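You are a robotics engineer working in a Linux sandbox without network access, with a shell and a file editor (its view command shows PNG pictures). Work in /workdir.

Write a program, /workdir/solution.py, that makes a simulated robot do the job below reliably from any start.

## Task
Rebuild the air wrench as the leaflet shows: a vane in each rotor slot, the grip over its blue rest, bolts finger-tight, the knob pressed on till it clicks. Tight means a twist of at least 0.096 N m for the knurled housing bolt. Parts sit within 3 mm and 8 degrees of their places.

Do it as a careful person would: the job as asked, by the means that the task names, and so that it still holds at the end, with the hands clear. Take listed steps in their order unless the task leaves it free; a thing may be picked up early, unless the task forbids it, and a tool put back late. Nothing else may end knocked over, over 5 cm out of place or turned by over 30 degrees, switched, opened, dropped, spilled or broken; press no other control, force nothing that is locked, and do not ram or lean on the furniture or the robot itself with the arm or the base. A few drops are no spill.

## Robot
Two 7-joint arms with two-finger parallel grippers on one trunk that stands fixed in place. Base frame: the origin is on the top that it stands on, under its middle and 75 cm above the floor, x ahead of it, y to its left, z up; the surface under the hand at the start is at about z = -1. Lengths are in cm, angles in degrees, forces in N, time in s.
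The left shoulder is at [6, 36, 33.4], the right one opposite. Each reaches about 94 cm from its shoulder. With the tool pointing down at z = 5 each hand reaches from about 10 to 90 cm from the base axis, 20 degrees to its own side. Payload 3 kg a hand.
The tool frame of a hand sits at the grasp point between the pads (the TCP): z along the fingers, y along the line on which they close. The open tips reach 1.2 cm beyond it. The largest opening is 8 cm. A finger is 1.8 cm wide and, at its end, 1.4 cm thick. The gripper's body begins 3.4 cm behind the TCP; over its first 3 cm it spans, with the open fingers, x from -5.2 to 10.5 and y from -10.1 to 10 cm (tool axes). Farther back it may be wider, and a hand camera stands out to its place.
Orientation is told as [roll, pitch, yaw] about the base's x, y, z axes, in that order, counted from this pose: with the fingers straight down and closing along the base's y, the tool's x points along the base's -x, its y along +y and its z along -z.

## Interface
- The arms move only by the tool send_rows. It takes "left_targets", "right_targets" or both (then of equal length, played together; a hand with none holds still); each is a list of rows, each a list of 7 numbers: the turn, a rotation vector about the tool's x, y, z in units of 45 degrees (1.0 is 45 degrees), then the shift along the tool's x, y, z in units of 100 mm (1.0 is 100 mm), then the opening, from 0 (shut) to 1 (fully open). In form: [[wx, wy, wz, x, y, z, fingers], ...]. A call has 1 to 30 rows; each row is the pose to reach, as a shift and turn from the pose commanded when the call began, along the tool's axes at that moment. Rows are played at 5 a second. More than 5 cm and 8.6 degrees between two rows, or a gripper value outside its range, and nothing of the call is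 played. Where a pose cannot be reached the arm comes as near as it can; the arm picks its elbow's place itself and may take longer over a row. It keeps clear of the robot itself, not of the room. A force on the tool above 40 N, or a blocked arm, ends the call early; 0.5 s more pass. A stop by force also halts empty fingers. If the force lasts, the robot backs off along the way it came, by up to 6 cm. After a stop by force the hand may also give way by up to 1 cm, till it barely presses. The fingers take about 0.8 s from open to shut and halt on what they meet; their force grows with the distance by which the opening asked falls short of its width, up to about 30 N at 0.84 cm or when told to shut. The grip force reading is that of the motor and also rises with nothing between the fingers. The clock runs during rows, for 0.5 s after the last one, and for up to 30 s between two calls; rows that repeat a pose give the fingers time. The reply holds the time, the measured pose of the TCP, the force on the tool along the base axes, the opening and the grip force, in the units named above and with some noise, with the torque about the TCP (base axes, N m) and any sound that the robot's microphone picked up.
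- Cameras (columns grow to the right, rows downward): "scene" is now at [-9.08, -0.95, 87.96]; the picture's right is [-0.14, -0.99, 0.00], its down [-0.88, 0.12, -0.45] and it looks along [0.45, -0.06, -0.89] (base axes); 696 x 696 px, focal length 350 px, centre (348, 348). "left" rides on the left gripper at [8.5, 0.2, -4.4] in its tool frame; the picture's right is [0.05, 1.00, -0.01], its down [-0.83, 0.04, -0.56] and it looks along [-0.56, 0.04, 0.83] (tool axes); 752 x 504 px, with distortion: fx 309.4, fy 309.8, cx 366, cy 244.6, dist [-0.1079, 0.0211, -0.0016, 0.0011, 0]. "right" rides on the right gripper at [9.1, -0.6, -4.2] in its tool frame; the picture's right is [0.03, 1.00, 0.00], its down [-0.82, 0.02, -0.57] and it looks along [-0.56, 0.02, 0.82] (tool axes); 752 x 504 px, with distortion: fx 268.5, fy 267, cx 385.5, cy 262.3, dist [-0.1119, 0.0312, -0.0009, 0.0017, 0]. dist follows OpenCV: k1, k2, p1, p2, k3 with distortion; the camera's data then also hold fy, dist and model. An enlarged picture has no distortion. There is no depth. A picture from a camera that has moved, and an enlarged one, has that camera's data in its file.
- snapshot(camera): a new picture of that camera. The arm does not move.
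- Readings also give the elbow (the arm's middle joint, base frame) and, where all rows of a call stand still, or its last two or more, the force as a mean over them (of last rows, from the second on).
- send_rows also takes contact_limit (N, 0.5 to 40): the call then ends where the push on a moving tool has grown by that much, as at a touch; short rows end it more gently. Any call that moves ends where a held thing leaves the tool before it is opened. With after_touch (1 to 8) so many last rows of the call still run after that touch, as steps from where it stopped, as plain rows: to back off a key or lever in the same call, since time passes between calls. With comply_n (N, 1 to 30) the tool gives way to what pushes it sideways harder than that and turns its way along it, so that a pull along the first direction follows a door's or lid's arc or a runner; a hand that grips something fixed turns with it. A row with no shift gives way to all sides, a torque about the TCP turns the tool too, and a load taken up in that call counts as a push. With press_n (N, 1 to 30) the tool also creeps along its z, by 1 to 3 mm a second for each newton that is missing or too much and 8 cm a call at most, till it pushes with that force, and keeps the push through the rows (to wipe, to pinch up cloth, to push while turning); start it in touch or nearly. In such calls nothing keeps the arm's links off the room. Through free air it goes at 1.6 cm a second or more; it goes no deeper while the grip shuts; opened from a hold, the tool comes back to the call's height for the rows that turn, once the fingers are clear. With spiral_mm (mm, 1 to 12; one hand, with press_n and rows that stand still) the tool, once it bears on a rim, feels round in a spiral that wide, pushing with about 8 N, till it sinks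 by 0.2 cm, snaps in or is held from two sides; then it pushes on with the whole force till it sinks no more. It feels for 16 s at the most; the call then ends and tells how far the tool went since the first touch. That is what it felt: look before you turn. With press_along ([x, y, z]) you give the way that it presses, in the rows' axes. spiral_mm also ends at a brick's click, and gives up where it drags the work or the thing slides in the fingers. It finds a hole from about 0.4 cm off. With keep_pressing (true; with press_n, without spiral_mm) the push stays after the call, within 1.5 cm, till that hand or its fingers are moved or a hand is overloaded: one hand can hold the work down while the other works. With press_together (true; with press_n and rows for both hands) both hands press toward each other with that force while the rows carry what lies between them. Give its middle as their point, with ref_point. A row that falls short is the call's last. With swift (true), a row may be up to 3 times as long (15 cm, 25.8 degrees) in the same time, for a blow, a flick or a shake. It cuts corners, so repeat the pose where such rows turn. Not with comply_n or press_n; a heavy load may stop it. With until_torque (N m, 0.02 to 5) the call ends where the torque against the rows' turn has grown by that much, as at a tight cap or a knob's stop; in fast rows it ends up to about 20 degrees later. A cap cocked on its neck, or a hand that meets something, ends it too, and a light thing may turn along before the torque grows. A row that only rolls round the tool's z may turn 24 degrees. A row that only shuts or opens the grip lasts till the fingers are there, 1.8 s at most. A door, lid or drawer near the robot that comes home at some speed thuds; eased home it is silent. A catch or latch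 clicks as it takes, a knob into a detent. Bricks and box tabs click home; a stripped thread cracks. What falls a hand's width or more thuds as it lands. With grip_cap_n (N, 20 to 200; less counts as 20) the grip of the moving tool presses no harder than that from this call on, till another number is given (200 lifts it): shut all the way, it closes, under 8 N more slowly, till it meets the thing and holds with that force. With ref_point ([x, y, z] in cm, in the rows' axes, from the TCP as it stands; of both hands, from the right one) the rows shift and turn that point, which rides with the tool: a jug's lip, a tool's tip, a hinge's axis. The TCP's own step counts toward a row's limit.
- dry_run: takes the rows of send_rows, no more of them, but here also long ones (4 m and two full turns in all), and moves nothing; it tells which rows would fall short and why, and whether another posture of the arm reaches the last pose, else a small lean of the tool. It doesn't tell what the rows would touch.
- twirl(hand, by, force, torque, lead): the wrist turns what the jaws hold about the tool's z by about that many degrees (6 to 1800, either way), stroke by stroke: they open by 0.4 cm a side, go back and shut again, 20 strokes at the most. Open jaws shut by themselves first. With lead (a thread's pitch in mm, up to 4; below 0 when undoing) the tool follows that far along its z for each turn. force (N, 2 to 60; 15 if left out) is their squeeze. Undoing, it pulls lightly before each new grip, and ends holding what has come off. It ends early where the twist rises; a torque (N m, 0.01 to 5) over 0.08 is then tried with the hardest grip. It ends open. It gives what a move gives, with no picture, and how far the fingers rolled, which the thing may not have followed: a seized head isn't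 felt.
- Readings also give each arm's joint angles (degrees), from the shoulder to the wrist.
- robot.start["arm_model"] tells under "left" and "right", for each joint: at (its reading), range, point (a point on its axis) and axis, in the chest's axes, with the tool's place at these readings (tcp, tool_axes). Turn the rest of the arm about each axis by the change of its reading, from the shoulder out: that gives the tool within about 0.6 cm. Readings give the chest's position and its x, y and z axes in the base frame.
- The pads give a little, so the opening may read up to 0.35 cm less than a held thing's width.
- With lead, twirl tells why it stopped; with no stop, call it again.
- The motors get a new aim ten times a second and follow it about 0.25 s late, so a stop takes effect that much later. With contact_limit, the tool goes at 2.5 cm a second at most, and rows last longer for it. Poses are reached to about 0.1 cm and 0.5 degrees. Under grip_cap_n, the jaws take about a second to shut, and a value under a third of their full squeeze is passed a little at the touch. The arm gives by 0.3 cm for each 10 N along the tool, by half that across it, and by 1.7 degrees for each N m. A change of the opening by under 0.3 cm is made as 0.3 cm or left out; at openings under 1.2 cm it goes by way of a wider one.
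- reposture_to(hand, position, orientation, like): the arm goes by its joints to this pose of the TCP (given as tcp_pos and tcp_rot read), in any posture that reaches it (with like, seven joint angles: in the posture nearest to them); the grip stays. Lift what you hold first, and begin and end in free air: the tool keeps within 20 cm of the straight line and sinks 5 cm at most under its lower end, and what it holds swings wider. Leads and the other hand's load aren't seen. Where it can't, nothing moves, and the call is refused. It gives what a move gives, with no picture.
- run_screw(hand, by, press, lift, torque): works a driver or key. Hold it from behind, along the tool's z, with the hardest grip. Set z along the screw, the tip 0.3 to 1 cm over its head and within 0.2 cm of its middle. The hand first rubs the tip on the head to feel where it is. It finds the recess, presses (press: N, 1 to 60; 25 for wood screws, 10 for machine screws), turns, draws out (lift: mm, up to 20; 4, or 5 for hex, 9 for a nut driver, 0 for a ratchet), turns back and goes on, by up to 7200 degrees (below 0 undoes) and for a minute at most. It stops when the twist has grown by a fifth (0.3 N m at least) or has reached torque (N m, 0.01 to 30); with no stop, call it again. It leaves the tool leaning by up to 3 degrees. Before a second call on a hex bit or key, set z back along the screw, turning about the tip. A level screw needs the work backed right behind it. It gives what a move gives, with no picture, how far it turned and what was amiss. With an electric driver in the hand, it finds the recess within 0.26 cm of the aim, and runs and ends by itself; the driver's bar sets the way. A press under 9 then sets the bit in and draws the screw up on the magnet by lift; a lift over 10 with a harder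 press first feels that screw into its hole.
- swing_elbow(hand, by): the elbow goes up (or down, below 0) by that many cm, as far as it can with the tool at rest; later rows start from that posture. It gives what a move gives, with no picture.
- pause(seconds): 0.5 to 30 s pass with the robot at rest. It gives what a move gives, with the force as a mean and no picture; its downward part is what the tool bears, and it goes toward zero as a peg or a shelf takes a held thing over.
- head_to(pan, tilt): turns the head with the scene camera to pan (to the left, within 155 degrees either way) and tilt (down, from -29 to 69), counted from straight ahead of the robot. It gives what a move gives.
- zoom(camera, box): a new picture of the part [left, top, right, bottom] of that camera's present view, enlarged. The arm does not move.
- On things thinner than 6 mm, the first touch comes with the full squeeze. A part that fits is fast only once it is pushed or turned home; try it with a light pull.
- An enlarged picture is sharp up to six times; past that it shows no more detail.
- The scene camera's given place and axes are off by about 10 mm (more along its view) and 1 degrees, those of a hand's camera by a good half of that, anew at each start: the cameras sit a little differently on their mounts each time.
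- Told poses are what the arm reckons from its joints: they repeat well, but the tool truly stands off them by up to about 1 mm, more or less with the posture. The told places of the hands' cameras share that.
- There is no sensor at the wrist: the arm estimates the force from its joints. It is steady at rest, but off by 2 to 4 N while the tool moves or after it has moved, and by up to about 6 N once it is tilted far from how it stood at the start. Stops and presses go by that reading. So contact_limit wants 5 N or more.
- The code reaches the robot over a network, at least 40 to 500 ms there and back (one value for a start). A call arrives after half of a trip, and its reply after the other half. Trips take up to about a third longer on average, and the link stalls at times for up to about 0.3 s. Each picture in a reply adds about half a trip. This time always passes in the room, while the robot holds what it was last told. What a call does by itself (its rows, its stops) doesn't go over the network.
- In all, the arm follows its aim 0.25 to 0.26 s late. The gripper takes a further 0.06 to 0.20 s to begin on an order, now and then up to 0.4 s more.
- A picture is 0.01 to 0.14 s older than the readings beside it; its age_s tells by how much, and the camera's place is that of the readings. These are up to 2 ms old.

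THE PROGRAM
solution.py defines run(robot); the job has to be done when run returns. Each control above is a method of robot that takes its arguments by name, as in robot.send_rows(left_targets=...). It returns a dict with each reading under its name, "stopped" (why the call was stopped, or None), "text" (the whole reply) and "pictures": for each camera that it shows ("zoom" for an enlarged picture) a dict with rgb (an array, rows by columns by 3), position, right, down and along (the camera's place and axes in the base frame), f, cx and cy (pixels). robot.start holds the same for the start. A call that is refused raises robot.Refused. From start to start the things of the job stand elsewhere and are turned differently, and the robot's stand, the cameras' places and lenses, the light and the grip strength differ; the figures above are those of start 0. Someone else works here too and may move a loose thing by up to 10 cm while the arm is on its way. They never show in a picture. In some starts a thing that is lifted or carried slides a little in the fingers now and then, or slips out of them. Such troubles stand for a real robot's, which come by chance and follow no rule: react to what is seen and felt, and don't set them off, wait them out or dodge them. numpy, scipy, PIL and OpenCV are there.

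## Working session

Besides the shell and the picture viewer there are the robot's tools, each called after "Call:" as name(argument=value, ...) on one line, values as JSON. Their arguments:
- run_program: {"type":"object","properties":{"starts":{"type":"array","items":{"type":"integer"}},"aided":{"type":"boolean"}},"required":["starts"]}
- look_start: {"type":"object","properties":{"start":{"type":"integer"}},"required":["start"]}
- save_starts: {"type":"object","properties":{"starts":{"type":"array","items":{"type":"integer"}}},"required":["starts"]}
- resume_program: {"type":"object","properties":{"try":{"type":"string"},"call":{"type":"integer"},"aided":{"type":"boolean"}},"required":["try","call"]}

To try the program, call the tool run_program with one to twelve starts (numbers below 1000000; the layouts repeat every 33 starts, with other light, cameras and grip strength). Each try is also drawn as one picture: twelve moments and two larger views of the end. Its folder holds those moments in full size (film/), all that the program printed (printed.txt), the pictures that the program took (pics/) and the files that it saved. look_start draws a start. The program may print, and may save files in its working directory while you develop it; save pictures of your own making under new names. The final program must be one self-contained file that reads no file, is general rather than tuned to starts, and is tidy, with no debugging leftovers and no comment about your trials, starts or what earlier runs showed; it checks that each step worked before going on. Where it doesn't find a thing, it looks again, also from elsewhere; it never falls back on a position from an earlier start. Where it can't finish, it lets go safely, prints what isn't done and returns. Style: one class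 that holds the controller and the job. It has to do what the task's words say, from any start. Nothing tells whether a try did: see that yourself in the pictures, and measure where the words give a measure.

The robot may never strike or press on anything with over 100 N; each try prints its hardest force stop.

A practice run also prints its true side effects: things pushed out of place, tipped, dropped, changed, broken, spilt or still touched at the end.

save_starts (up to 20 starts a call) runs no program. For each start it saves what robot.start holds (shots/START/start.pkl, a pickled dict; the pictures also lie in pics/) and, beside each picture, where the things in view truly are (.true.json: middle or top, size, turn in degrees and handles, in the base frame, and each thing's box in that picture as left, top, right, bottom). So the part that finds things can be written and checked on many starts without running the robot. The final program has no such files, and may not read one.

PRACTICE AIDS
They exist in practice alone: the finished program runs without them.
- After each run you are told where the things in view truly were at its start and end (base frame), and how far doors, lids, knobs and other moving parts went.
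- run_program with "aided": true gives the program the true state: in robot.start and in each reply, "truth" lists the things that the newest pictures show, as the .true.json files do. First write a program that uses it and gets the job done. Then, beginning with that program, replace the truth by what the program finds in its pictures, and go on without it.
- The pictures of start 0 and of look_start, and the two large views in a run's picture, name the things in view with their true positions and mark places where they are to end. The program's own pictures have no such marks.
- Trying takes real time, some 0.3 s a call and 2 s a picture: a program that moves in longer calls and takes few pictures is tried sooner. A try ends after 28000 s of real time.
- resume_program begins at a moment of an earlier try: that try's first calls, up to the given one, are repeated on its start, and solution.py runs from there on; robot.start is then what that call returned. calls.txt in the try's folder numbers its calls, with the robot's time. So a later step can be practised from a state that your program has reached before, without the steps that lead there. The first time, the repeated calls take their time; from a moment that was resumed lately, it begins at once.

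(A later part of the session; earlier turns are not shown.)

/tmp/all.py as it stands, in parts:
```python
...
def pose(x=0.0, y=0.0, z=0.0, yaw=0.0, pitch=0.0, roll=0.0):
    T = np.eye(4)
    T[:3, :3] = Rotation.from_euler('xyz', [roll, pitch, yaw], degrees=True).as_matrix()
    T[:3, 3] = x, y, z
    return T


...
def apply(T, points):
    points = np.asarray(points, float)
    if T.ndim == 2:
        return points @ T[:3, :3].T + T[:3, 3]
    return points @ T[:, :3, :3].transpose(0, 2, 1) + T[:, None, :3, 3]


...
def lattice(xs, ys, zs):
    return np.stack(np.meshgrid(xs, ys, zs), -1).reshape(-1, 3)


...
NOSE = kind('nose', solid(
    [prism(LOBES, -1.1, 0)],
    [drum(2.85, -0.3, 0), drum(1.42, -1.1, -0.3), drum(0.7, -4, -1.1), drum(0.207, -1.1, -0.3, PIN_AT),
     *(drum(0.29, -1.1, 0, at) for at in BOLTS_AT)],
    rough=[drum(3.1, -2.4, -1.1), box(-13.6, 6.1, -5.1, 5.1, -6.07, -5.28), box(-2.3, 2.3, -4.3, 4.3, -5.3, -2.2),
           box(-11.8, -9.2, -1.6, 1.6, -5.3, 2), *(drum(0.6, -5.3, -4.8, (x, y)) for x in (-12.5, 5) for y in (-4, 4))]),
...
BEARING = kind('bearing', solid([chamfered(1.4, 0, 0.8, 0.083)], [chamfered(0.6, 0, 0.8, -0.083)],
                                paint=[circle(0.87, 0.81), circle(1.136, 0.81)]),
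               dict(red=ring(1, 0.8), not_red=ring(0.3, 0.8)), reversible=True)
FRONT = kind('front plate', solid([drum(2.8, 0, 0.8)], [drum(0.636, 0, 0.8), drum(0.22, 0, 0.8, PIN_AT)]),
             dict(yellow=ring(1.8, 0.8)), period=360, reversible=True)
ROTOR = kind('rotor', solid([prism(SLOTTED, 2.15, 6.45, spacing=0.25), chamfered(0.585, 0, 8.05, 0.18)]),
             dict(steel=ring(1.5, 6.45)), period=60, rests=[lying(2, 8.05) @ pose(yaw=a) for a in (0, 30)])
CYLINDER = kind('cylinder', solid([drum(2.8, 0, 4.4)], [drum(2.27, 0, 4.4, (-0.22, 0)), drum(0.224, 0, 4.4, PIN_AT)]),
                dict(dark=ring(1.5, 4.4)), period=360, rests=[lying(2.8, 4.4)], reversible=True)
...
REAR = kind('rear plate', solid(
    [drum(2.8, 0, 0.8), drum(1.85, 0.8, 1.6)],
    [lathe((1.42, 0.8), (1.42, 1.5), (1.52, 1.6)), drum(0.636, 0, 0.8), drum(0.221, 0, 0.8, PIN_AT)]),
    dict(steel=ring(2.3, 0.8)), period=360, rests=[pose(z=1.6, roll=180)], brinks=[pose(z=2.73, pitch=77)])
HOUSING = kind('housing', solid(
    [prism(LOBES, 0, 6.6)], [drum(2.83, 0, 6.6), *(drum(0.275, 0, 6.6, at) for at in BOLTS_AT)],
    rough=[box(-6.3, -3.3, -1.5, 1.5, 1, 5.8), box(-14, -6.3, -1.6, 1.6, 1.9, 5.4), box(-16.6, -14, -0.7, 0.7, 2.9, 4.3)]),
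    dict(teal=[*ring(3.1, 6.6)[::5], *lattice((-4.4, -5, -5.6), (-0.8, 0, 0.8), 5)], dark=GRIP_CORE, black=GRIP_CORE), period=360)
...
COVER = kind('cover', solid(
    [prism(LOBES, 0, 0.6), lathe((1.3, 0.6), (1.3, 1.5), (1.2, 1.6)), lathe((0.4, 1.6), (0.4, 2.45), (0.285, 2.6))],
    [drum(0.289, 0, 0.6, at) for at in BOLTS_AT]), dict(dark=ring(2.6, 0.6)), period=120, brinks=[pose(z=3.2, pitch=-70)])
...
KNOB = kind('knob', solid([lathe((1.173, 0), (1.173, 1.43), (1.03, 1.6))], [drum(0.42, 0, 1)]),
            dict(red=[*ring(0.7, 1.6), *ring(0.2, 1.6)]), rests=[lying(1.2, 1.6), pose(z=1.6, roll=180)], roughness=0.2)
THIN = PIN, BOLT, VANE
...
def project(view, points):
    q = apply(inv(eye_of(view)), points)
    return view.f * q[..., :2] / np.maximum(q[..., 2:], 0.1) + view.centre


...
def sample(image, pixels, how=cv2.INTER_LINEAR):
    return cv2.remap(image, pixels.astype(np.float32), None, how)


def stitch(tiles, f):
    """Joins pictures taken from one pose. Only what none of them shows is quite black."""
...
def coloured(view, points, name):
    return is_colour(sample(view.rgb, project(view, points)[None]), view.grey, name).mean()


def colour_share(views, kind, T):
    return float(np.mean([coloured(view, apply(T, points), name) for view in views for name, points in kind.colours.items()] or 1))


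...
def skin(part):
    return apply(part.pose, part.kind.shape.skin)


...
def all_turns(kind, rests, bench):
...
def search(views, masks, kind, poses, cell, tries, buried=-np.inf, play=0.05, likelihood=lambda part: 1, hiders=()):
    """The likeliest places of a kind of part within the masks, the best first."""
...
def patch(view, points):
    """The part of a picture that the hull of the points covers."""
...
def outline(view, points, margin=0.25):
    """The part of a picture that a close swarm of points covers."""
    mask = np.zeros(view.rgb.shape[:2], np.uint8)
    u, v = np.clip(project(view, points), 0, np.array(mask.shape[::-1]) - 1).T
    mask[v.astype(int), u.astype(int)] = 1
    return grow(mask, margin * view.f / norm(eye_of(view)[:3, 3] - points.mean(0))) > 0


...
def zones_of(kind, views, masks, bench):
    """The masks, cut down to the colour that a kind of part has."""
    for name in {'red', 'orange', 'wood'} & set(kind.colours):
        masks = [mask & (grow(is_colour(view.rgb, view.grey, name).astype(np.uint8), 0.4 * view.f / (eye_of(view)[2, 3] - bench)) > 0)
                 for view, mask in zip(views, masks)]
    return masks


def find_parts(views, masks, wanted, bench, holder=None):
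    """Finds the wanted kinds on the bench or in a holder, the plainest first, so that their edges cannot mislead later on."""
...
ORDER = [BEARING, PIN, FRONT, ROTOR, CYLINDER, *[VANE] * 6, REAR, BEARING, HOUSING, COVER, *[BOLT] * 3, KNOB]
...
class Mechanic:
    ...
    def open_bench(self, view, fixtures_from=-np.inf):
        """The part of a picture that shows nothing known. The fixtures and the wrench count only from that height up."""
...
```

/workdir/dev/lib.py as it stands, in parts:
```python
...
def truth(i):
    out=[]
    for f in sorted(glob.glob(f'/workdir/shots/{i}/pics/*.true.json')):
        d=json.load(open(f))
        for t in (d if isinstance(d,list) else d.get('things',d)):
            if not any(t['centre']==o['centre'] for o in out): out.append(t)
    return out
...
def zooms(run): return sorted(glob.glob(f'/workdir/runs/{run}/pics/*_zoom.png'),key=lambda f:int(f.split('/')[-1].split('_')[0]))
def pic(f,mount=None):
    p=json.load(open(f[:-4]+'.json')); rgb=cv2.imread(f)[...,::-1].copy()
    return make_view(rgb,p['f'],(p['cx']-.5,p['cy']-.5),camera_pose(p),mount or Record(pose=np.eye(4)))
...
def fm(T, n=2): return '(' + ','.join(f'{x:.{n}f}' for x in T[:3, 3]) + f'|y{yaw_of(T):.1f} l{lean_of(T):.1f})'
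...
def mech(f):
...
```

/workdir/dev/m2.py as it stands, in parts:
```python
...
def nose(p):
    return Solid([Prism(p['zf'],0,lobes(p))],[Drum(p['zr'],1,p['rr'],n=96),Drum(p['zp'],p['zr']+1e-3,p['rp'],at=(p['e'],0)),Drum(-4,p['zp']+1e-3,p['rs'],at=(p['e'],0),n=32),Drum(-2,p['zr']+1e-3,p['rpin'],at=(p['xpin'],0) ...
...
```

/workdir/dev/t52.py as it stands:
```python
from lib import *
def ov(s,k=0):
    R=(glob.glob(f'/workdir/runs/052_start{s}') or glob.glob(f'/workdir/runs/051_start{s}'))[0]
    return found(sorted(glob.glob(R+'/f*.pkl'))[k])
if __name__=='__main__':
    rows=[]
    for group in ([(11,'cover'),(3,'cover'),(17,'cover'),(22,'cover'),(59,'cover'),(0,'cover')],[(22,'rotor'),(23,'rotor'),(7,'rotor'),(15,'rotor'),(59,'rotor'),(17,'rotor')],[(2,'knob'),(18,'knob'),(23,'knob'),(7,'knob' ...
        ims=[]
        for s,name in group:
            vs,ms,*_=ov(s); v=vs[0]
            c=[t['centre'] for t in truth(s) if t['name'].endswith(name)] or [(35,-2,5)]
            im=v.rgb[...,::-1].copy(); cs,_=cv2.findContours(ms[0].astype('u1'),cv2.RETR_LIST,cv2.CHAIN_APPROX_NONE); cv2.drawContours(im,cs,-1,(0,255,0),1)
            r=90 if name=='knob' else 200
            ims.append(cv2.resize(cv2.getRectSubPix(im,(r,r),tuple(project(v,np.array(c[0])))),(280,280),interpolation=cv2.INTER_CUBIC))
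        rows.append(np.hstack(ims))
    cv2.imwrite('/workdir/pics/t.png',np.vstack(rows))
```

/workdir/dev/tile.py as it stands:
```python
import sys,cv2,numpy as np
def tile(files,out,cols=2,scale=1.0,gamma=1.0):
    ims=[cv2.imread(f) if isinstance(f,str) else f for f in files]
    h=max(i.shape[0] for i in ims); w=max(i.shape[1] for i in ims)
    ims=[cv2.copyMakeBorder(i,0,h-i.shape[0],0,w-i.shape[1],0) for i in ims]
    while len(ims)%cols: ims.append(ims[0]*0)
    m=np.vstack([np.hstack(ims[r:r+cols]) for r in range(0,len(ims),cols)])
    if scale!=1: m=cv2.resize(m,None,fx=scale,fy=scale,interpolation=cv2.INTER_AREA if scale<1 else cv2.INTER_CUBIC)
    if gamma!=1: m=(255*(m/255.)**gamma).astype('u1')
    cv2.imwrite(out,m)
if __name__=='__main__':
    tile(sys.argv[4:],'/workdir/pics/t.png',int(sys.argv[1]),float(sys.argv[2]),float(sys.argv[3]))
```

View /workdir/pics/t.png

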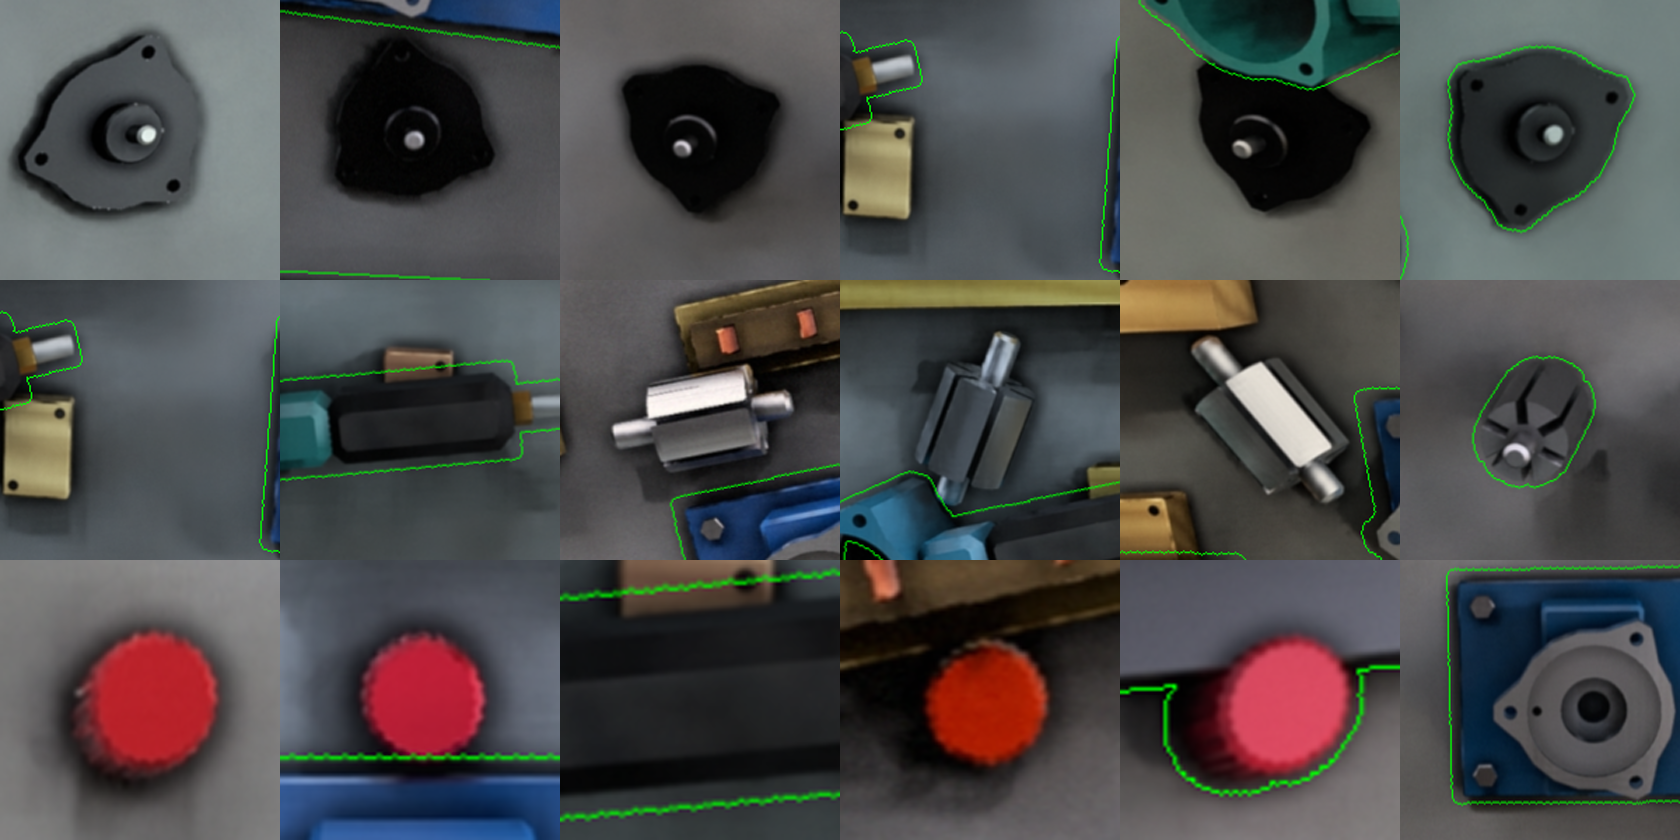

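```bash
cd /workdir/dev; export OMP_NUM_THREADS=1; cat > t53.py <<'E'
from lib import *
from t52 import ov
def setup(s):
    R=(glob.glob(f'/workdir/runs/052_start{s}') or glob.glob(f'/workdir/runs/051_start{s}'))[0]
    m=mech(R+'/s00*.pkl'); v=ov(s)[0][0]; v.rgb=np.maximum(v.rgb,(s in (9,20))*1).astype('u1'); return m,v
NAMES=dict(bearing='bearing',rotor='rotor',cylinder='cylinder',housing='wrench housing',cover='cover',knob='knob')
if __name__=='__main__':
  for s in map(int,sys.argv[1:]):
    m,v=setup(s); m.spare=[]; m.holders=[]; mask=m.open_bench(v); tr=truth({22:55,23:56}.get(s,s))
    out=[]
    F=find_parts([v],[mask],[k for k in ORDER if k not in THIN],m.bench)
    for p in F: mask=mask&~outline(v,skin(p))
    for t in tr:
        if t['name'].endswith(('rotor','cover')): mask&=~patch(v,t['centre']+lattice((-4,4),(-4,4),(-1,3)))
    for kind in (HOUSING,COVER,CYLINDER,FRONT,REAR,BEARING,KNOB,ROTOR):
        f=search([v],zones_of(kind,[v],[mask],m.bench),kind,all_turns(kind,kind.rests[:2] if kind is not HOUSING else kind.rests[:1],m.bench),0.125,11)
        out.append(f"{kind.name[:3]} {'/'.join('%.2f'%p.score for p in F if p.kind is kind) or '--'}<{f[0].score if f else 0:.2f}")
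    print(s,'  '.join(out),flush=True)
E
(python3 t53.py 59 22 2 17 12 0 20 > /tmp/a.txt &  python3 t53.py 11 3 15 23 7 9 > /tmp/b.txt; wait); cat /tmp/a.txt /tmp/b.txt
cat > t54.py <<'E'
from t53 import *
for s,kind,c in ((22,ROTOR,(33.8,18.9,4.7)),(23,ROTOR,(37,20.1,4.2)),(11,COVER,(25.6,42.6,.8))):
    m,v=setup(s); m.spare=[]; m.holders=[]; mask=m.open_bench(v)&patch(v,np.array(c)+lattice((-5,5),(-5,5),(-3,4)))
    for dz in (0,0.95)[:1+(kind is ROTOR)]:
        col=kind.colours; kind.colours={}
        f=search([v],[mask],kind,all_turns(kind,kind.rests[:1],m.bench+dz),0.125,11); kind.colours=col
        p=f[0]; px=(sample(v.rgb,project(v,apply(p.pose,list(col.values())[0]))[None])+np.float32(6))/np.float32(v.grey)
        print(s,fm(p.pose),round(p.score,2),colour_share([v],kind,p.pose),np.percentile(cv2.cvtColor(px,cv2.COLOR_RGB2HSV)[0],(10,50,90),axis=0).round(2).T.tolist())
z=zooms('052_start17')[:16]; v=stitch([pic(f) for f in z],1100)
m,_=setup(17); nose=m.nose; m.nose=None; mask=m.open_bench(v)
for play in (0.05,0.9):
    f=search([v],[mask],NOSE,all_turns(NOSE,NOSE.rests,-0.5),0.15,9,play=play); print([(fm(p.pose),round(p.score,2)) for p in f[:3]],fm(nose.pose))
print(NOSE.colours.keys(),[coloured(v,apply(nose.pose,P),n) for n,P in NOSE.colours.items()])
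ims=[cv2.getRectSubPix(v.rgb[...,::-1].copy(),(400,400),tuple(project(v,nose.pose[:3,3])))]
for s,c in ((22,(33.8,18.9,4.7)),(23,(37,20.1,4.2))):
    m,v=setup(s); ims.append(cv2.getRectSubPix(v.rgb[...,::-1].copy(),(400,400),tuple(project(v,np.array(c)))))
cv2.imwrite('/workdir/pics/t.png',np.hstack(ims))
E
python3 t54.py
```

```text
59 hou 0.72<0.04  cov 0.41<0.07  cyl 0.61<0.75  fro 0.60<0.60  rea 0.70<0.62  bea 0.61/0.54<0.09  kno 0.58<0.52  rot 0.39<0.28
22 hou 0.72<0.06  cov 0.41<0.06  cyl 0.71<0.66  fro 0.70<0.26  rea 0.62<0.57  bea 0.57/0.52<0.10  kno 0.43<0.23  rot --<0.33
2 hou 0.74<0.08  cov 0.48<0.08  cyl 0.70<0.85  fro 0.64<0.22  rea 0.71<0.53  bea 0.68/0.66<0.15  kno 0.37<0.52  rot 0.51<0.37
17 hou 0.73<0.09  cov 0.41<0.05  cyl 0.65<0.59  fro 0.58<0.22  rea 0.62<0.67  bea 0.60/0.53<0.11  kno 0.47<0.28  rot 0.45<0.27
12 hou 0.72<0.06  cov 0.60<0.06  cyl 0.73<0.50  fro 0.71<0.21  rea 0.76<0.23  bea 0.66/0.64<0.10  kno 0.52<0.34  rot 0.55<0.27
0 hou 0.68<0.05  cov 0.45<0.09  cyl 0.62<0.80  fro 0.55<0.20  rea 0.61<0.46  bea 0.50/0.49<0.10  kno 0.54<0.28  rot 0.55<0.23
20 hou 0.76<0.08  cov 0.50<0.08  cyl 0.41<0.56  fro 0.74<0.21  rea 0.76<0.64  bea 0.75/0.67<0.12  kno 0.55<0.22  rot 0.57<0.32
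11 hou 0.76<0.07  cov --<0.06  cyl 0.74<0.76  fro 0.78<0.16  rea 0.73<0.68  bea 0.70/0.69<0.17  kno 0.46<0.47  rot 0.58<0.26
3 hou 0.66<0.06  cov 0.37<0.06  cyl 0.56<0.62  fro 0.50<0.23  rea 0.57<0.25  bea 0.54/0.45<0.12  kno 0.56<0.46  rot 0.56<0.28
15 hou 0.72<0.08  cov 0.49<0.05  cyl 0.64<0.58  fro 0.73<0.21  rea 0.69<0.60  bea 0.67/0.60<0.11  kno 0.55<0.17  rot 0.41<0.16
23 hou 0.73<0.04  cov 0.43<0.05  cyl 0.62<0.73  fro 0.65<0.30  rea 0.62<0.56  bea 0.60/0.53<0.26  kno 0.39<0.52  rot --<0.19
7 hou 0.63<0.11  cov 0.49<0.05  cyl 0.69<0.75  fro 0.67<0.23  rea 0.66<0.56  bea 0.62/0.60<0.10  kno 0.41<0.40  rot 0.40<0.29
9 hou 0.34<0.05  cov 0.46<0.09  cyl 0.60<0.76  fro 0.62<0.21  rea 0.66<0.67  bea 0.56/0.48<0.09  kno 0.44<0.55  rot 0.47<0.30
22 (36.30,22.49,-0.08|y14.4 l0.7) 0.16 0.4583333333333333 [[9.76, 215.32, 218.01], [0.04, 0.37, 0.61], [0.74, 1.01, 1.28]]
22 (36.06,22.16,0.87|y61.0 l0.1) 0.16 0.5 [[10.25, 213.75, 216.47], [0.05, 0.33, 0.6], [0.78, 1.02, 1.29]]
23 (37.45,20.15,-0.61|y-3.2 l0.5) 0.45 0.875 [[212.23, 221.13, 226.59], [0.06, 0.07, 0.32], [0.16, 1.05, 1.15]]
23 (37.27,19.89,0.31|y-3.2 l0.3) 0.53 0.875 [[212.06, 220.69, 228.88], [0.06, 0.07, 0.29], [0.18, 1.06, 1.18]]
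11 (25.35,42.12,-0.50|y50.5 l0.3) 0.6 0.30303030303030304 [[223.22, 231.88, 246.96], [0.04, 0.05, 0.06], [0.69, 0.75, 0.8]]
[('(36.12,1.38,5.67|y-93.4 l1.2)', np.float64(0.44)), ('(15.86,5.84,5.60|y-29.7 l0.1)', np.float64(0.11))] (35.59,0.22,5.22|y-94.1 l0.0)
[('(35.82,1.35,7.35|y-94.3 l0.3)', np.float64(0.71)), ('(15.60,6.05,4.04|y-51.4 l0.2)', np.float64(0.12))] (35.59,0.22,5.22|y-94.1 l0.0)
dict_keys(['steel', 'blue']) [np.float64(0.9333333333333333), np.float64(1.0)]
```

View /workdir/pics/t.png

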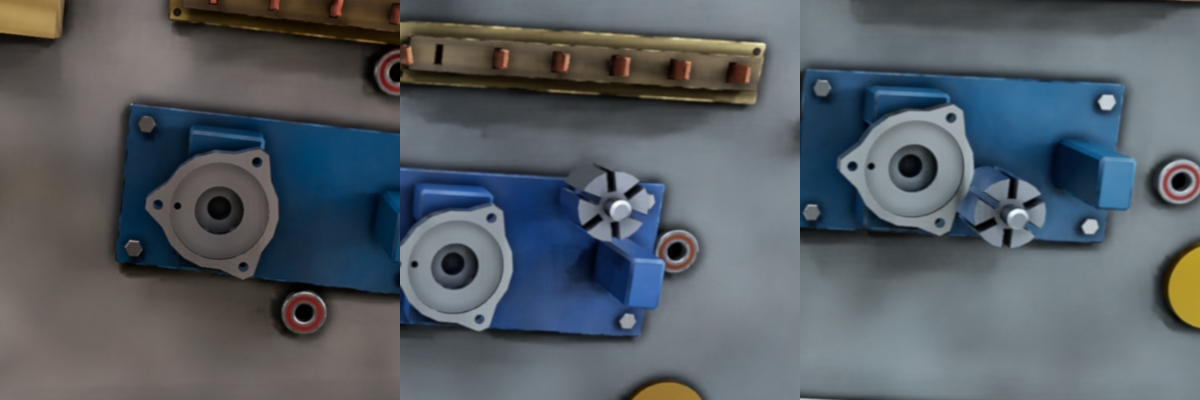

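```bash
cd /workdir; ls; ls dev; wc -l src/*.py
```

```text
__pycache__
dev
mont.py
pics
runs
shots
solution.py
src
src_032
src_034
src_037
src_038
src_048
src_049
start0
tab.py
TH.pkl
an
at
base0.py
build.py
e1.py
e10.py
e11.py
e12.py
e13.py
e14.py
e15.py
e16.py
e17.py
e18.py
e19.py
e2.py
e20.py
e21.py
e22.py
e23.py
e24.py
e25.py
e3.py
e4.py
e5.py
e6.py
e7.py
e8.py
e9.py
ed.py
geo.py
hooks.py
lean.pkl
lg
lib.py
m1.py
m2.py
m3.py
m4.py
m5.py
m6.py
nose0.pkl
scene_true.pkl
seg
st.py
t1.py
t10.py
t11.py
t12.py
t13.py
t14.py
t15.py
t16.py
t17.py
t18.py
t19.py
t2.py
t20.py
t21.py
t22.py
t23.py
t24.py
t25.py
t26.py
t27.py
t28.py
t29.py
t3.py
t30.py
t31.py
t32.py
t33.py
t34.py
t35.py
t36.py
t37.py
t38.py
t39.py
t4.py
t40.py
t41.py
t42.py
t43.py
t44.py
t5.py
t50.py
t51.py
t52.py
t53.py
t54.py
t6.py
t7.py
t8.py
t9.py
tile.py
tr
tw
vn.py
x1.py
x10.py
x11.py
x12.py
x13.py
x2.py
x3.py
x4.py
x5.py
x6.py
x7.py
x8.py
x9.py
   178 src/a_geometry.py
   298 src/b_parts.py
   498 src/c_vision.py
   431 src/d_robot.py
   724 src/e_job.py
  2129 total
```

```bash
cd /workdir; grep -n "^def \|^class \|    def " src/*.py
```

```text
src/a_geometry.py:19:def pose(x=0.0, y=0.0, z=0.0, yaw=0.0, pitch=0.0, roll=0.0):
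src/a_geometry.py:26:def twist(shift, turn):
src/a_geometry.py:32:def turn_of(T):
src/a_geometry.py:36:def yaw_of(T):
src/a_geometry.py:40:def lean_of(T):
src/a_geometry.py:44:def wrap(angle, period=360):
src/a_geometry.py:48:def raised(T, height):
src/a_geometry.py:54:def between(A, B, share):
src/a_geometry.py:59:def apply(T, points):
src/a_geometry.py:66:def miss(T, goal, point):
src/a_geometry.py:72:def alike(A, B, tolerance=0.35):
src/a_geometry.py:76:def unit(v):
src/a_geometry.py:80:def lattice(xs, ys, zs):
src/a_geometry.py:84:def polar(radius, angle):
src/a_geometry.py:92:def circle(radius, z, at=(0, 0)):
src/a_geometry.py:97:def line(a, b, radius=0.0, spacing=0.35):
src/a_geometry.py:104:def lathe(*profile, at=(0, 0)):
src/a_geometry.py:112:    def has(P):
src/a_geometry.py:117:def prism(outline, low, high, frame=np.eye(4), spacing=0.35):
src/a_geometry.py:126:    def has(P):
src/a_geometry.py:133:def box(x0, x1, y0, y1, z0, z1, spacing=0.35):
src/a_geometry.py:137:def solid(add=(), cut=(), paint=(), rough=()):
src/a_geometry.py:142:    def has(points):
src/a_geometry.py:164:def seen_edges(shape, T, eye, hiders=(), every=1):
src/b_parts.py:5:def chamfered(radius, low, high, chamfer, at=(0, 0)):
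src/b_parts.py:10:def drum(radius, low, high, at=(0, 0)):
src/b_parts.py:14:def ring(radius, z):
src/b_parts.py:18:def lying(radius, length):
src/b_parts.py:22:def kind(name, shape, colours, period=0, rests=(), brinks=(), roughness=0.0, reversible=False):
src/b_parts.py:31:def wooden(name, x, y, z, *foot):
src/b_parts.py:101:def thinned(points, grain):
src/b_parts.py:122:def finger_points(*gaps):
src/b_parts.py:127:def grip(at, width, bite, yaws=None, cost=0.0, skew=0):
src/b_parts.py:133:def askew(heights, width, bite, yaws=None):
src/b_parts.py:139:def handling(kind, drop, rim, *grips, fallen):
src/b_parts.py:168:def has_fallen(part):
src/b_parts.py:172:def either_way_up(part):
src/b_parts.py:178:def holds(part, finely=False):
src/b_parts.py:203:def upright(poses):
src/b_parts.py:207:def squared(held, g):
src/b_parts.py:217:def sag(part, g):
src/b_parts.py:223:def standoff(grasp):
src/b_parts.py:227:def wrist_of(hand, H):
src/b_parts.py:236:def wrist_state(hand, H):
src/b_parts.py:243:def strain(hand, H):
src/b_parts.py:260:def map_cells(points):
src/b_parts.py:265:def stamp(heights, points):
src/b_parts.py:269:def shortfall(heights, poses, points):
src/b_parts.py:275:def arm_shortfall(heights, hand, poses, swell=1.3):
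src/b_parts.py:284:def hidden(heights, eye, points):
src/b_parts.py:290:def narrowly(relief):
src/b_parts.py:295:def hand_shortfalls(relief, poses, *gaps):
src/c_vision.py:6:def make_view(rgb, f, centre, told, mount):
src/c_vision.py:13:def camera_pose(picture):
src/c_vision.py:19:def eye_of(view):
src/c_vision.py:23:def project(view, points):
src/c_vision.py:28:def on_plane(view, pixels, z):
src/c_vision.py:34:def sample(image, pixels, how=cv2.INTER_LINEAR):
src/c_vision.py:38:def stitch(tiles, f):
src/c_vision.py:53:def is_colour(rgb, grey, name):
src/c_vision.py:67:def coloured(view, points, name):
src/c_vision.py:71:def colour_share(views, kind, T):
src/c_vision.py:75:def edge_profiles(view, P, directions, reach, by_colour):
src/c_vision.py:109:def loose(owner, shift, turn, about=None):
src/c_vision.py:115:def fit(views, parts, freedoms, reach, hiders=()):
src/c_vision.py:173:def best_fit(views, part, starts, freedom, hiders):
src/c_vision.py:190:def find_turn(views, part):
src/c_vision.py:209:def edge_rays(view, mask, z, cell):
src/c_vision.py:225:def vote(views, masks, kind, poses, cell, buried, play):
src/c_vision.py:238:    def tally(sight, T):
src/c_vision.py:249:    def peaks(votes):
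src/c_vision.py:255:    def votes_for(places, level, eye, votes):
src/c_vision.py:276:def make_part(kind, T):
src/c_vision.py:280:def middle(part):
src/c_vision.py:284:def skin(part):
src/c_vision.py:288:def overlap(part, others):
src/c_vision.py:294:def surroundings(part):
src/c_vision.py:300:def settle(views, part, reach, play, hiders):
src/c_vision.py:317:def all_turns(kind, rests, bench):
src/c_vision.py:330:def tumbles(kind, height):
src/c_vision.py:340:def search(views, masks, kind, poses, cell, tries, buried=-np.inf, play=0.05, likelihood=lambda part: 1, hiders=()):
src/c_vision.py:365:def patch(view, points):
src/c_vision.py:374:def outline(view, points, margin=0.25):
src/c_vision.py:382:def grow(image, radius):
src/c_vision.py:387:def zones_of(kind, views, masks, bench):
src/c_vision.py:395:def find_parts(views, masks, wanted, bench, holder=None):
src/c_vision.py:415:def end_contrast(views, part):
src/c_vision.py:426:def flank_contrast(views, vane):
src/c_vision.py:437:def plainness(views, part):
src/c_vision.py:442:def find_stray(views, masks, kind, bench, likelihood):
src/c_vision.py:454:def odd_spots(view, mask, bench, before=None):
src/c_vision.py:467:def find_leaflet(view, bench):
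src/c_vision.py:489:def find_wood(view, mask, bench):
src/d_robot.py:13:class Mechanic:
src/d_robot.py:14:    def __init__(self, robot):
src/d_robot.py:32:    def other(self, hand):
src/d_robot.py:35:    def measured(self, hand):
src/d_robot.py:39:    def rows(self, hand, poses):
src/d_robot.py:48:    def send(self, hand, poses, **options):
src/d_robot.py:54:    def move(self, hand, *goals, pace=4.0, gap=None, **options):
src/d_robot.py:74:    def steady(self, hand, goal, tip):
src/d_robot.py:85:    def push(self, hand, goal, force, step=0.2, wiggles=(), beyond=0.0):
src/d_robot.py:118:    def known(self):
src/d_robot.py:121:    def relief(self, without=(), coming=()):
src/d_robot.py:144:    def routes(self, hand, start, goal, relief, load=None):
src/d_robot.py:177:    def in_reach(self, hand, poses):
src/d_robot.py:180:    def travel(self, hand, goal, gap=None):
src/d_robot.py:193:    def park(self, hand, unwind=False):
src/d_robot.py:205:    def photo(self, hand, points):
src/d_robot.py:223:    def overview(self):
src/d_robot.py:234:    def viewpoint(self, hand, point, yaw, slope, distance, tilt=None):
src/d_robot.py:240:    def go_to_first(self, hand, poses):
src/d_robot.py:246:    def watch(self, hand):
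src/d_robot.py:257:    def calibrate(self, hand):
src/d_robot.py:284:        def misses(x):
src/d_robot.py:292:    def open_bench(self, view, fixtures_from=-np.inf):
src/d_robot.py:310:    def get_to_know_the_bench(self):
src/d_robot.py:333:    def missing(self):
src/d_robot.py:339:    def take_stock(self, view):
src/d_robot.py:355:    def two_views(self, rooms, points):
src/d_robot.py:372:    def scan_holder(self, holder):
src/d_robot.py:381:    def scan_spot(self, spot, kinds):
src/d_robot.py:385:        def likelihood(part):
src/d_robot.py:398:    def not_sunk(self, part):
src/d_robot.py:402:    def look_for(self, kinds, all_over=False):
src/d_robot.py:404:        def lacking():
src/d_robot.py:429:    def trespass(self, hand, H):
src/e_job.py:4:    def way_in(self, kind):
src/e_job.py:10:        def over(T, point, height, yaw=0):
src/e_job.py:13:        def keyed(axis, height, to_pin):
src/e_job.py:44:    def awkwardness(self, poses, relief, drop, *gaps):
src/e_job.py:60:    def options(self, part, goal, relief, finely=False):
src/e_job.py:90:    def approach(self, way, relief):
src/e_job.py:93:    def plan(self, part, path, finely=False):
src/e_job.py:124:    def hand_parts(self, hand):
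src/e_job.py:128:    def neighbours(self, part):
src/e_job.py:131:    def look_closely(self, way, part):
src/e_job.py:137:        def shade(H):
src/e_job.py:164:    def still_there(self, hand, part):
src/e_job.py:171:    def lose(self, part, what):
src/e_job.py:176:    def pick_up(self, part, path):
src/e_job.py:219:    def holding(self, hand):
src/e_job.py:223:    def check_grip(self, hand):
src/e_job.py:229:    def landmarks(self):
src/e_job.py:237:    def follow_pin(self):
src/e_job.py:245:    def look_at_work(self, hand, part):
src/e_job.py:258:    def measure_load(self, hand, afresh=False):
src/e_job.py:280:    def show(self, hand, H):
src/e_job.py:290:    def insert(self, way):
src/e_job.py:296:        def hand_at(stage, height=0.0):
src/e_job.py:299:        def level(goal):
src/e_job.py:302:        def line_up(offset):
src/e_job.py:312:        def lower():
src/e_job.py:336:    def on_the_wrench(self, part):
src/e_job.py:340:    def let_go(self, hand):
src/e_job.py:353:    def press(self, hand, part, seat, force):
src/e_job.py:367:    def measure_seated(self, hand, part, seat):
src/e_job.py:384:    def measure_vane(self, views, hiders, vane):
src/e_job.py:398:    def pinch(self, T, opening, gap=0):
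src/e_job.py:410:    def right_pin(self):
src/e_job.py:420:    def square_up(self):
src/e_job.py:430:    def roomy_spots(self, part):
src/e_job.py:446:    def ease(self, part, relief):
src/e_job.py:450:    def can_be_taken(self, part, without):
src/e_job.py:454:    def set_aside(self, part):
src/e_job.py:476:    def set_down(self, hand, H):
src/e_job.py:482:    def drags(self, part):
src/e_job.py:526:    def drag_out(self, part):
src/e_job.py:548:    def make_room(self):
src/e_job.py:561:    def fetch(self, kind):
src/e_job.py:586:    def drive_home(self, hand, part):
src/e_job.py:599:    def second_look(self, part):
src/e_job.py:611:    def install(self, kind):
src/e_job.py:627:    def reach_round(self, hand, H):
src/e_job.py:632:    def run_down(self, hand, H):
src/e_job.py:642:    def snug(self, hand, H):
src/e_job.py:656:    def tighten(self, bolt):
src/e_job.py:671:    def withdraw(self):
src/e_job.py:684:    def persist(self, step, *arguments):
src/e_job.py:698:    def work(self):
src/e_job.py:710:    def give_up(self, trouble):
src/e_job.py:719:def run(robot):
```

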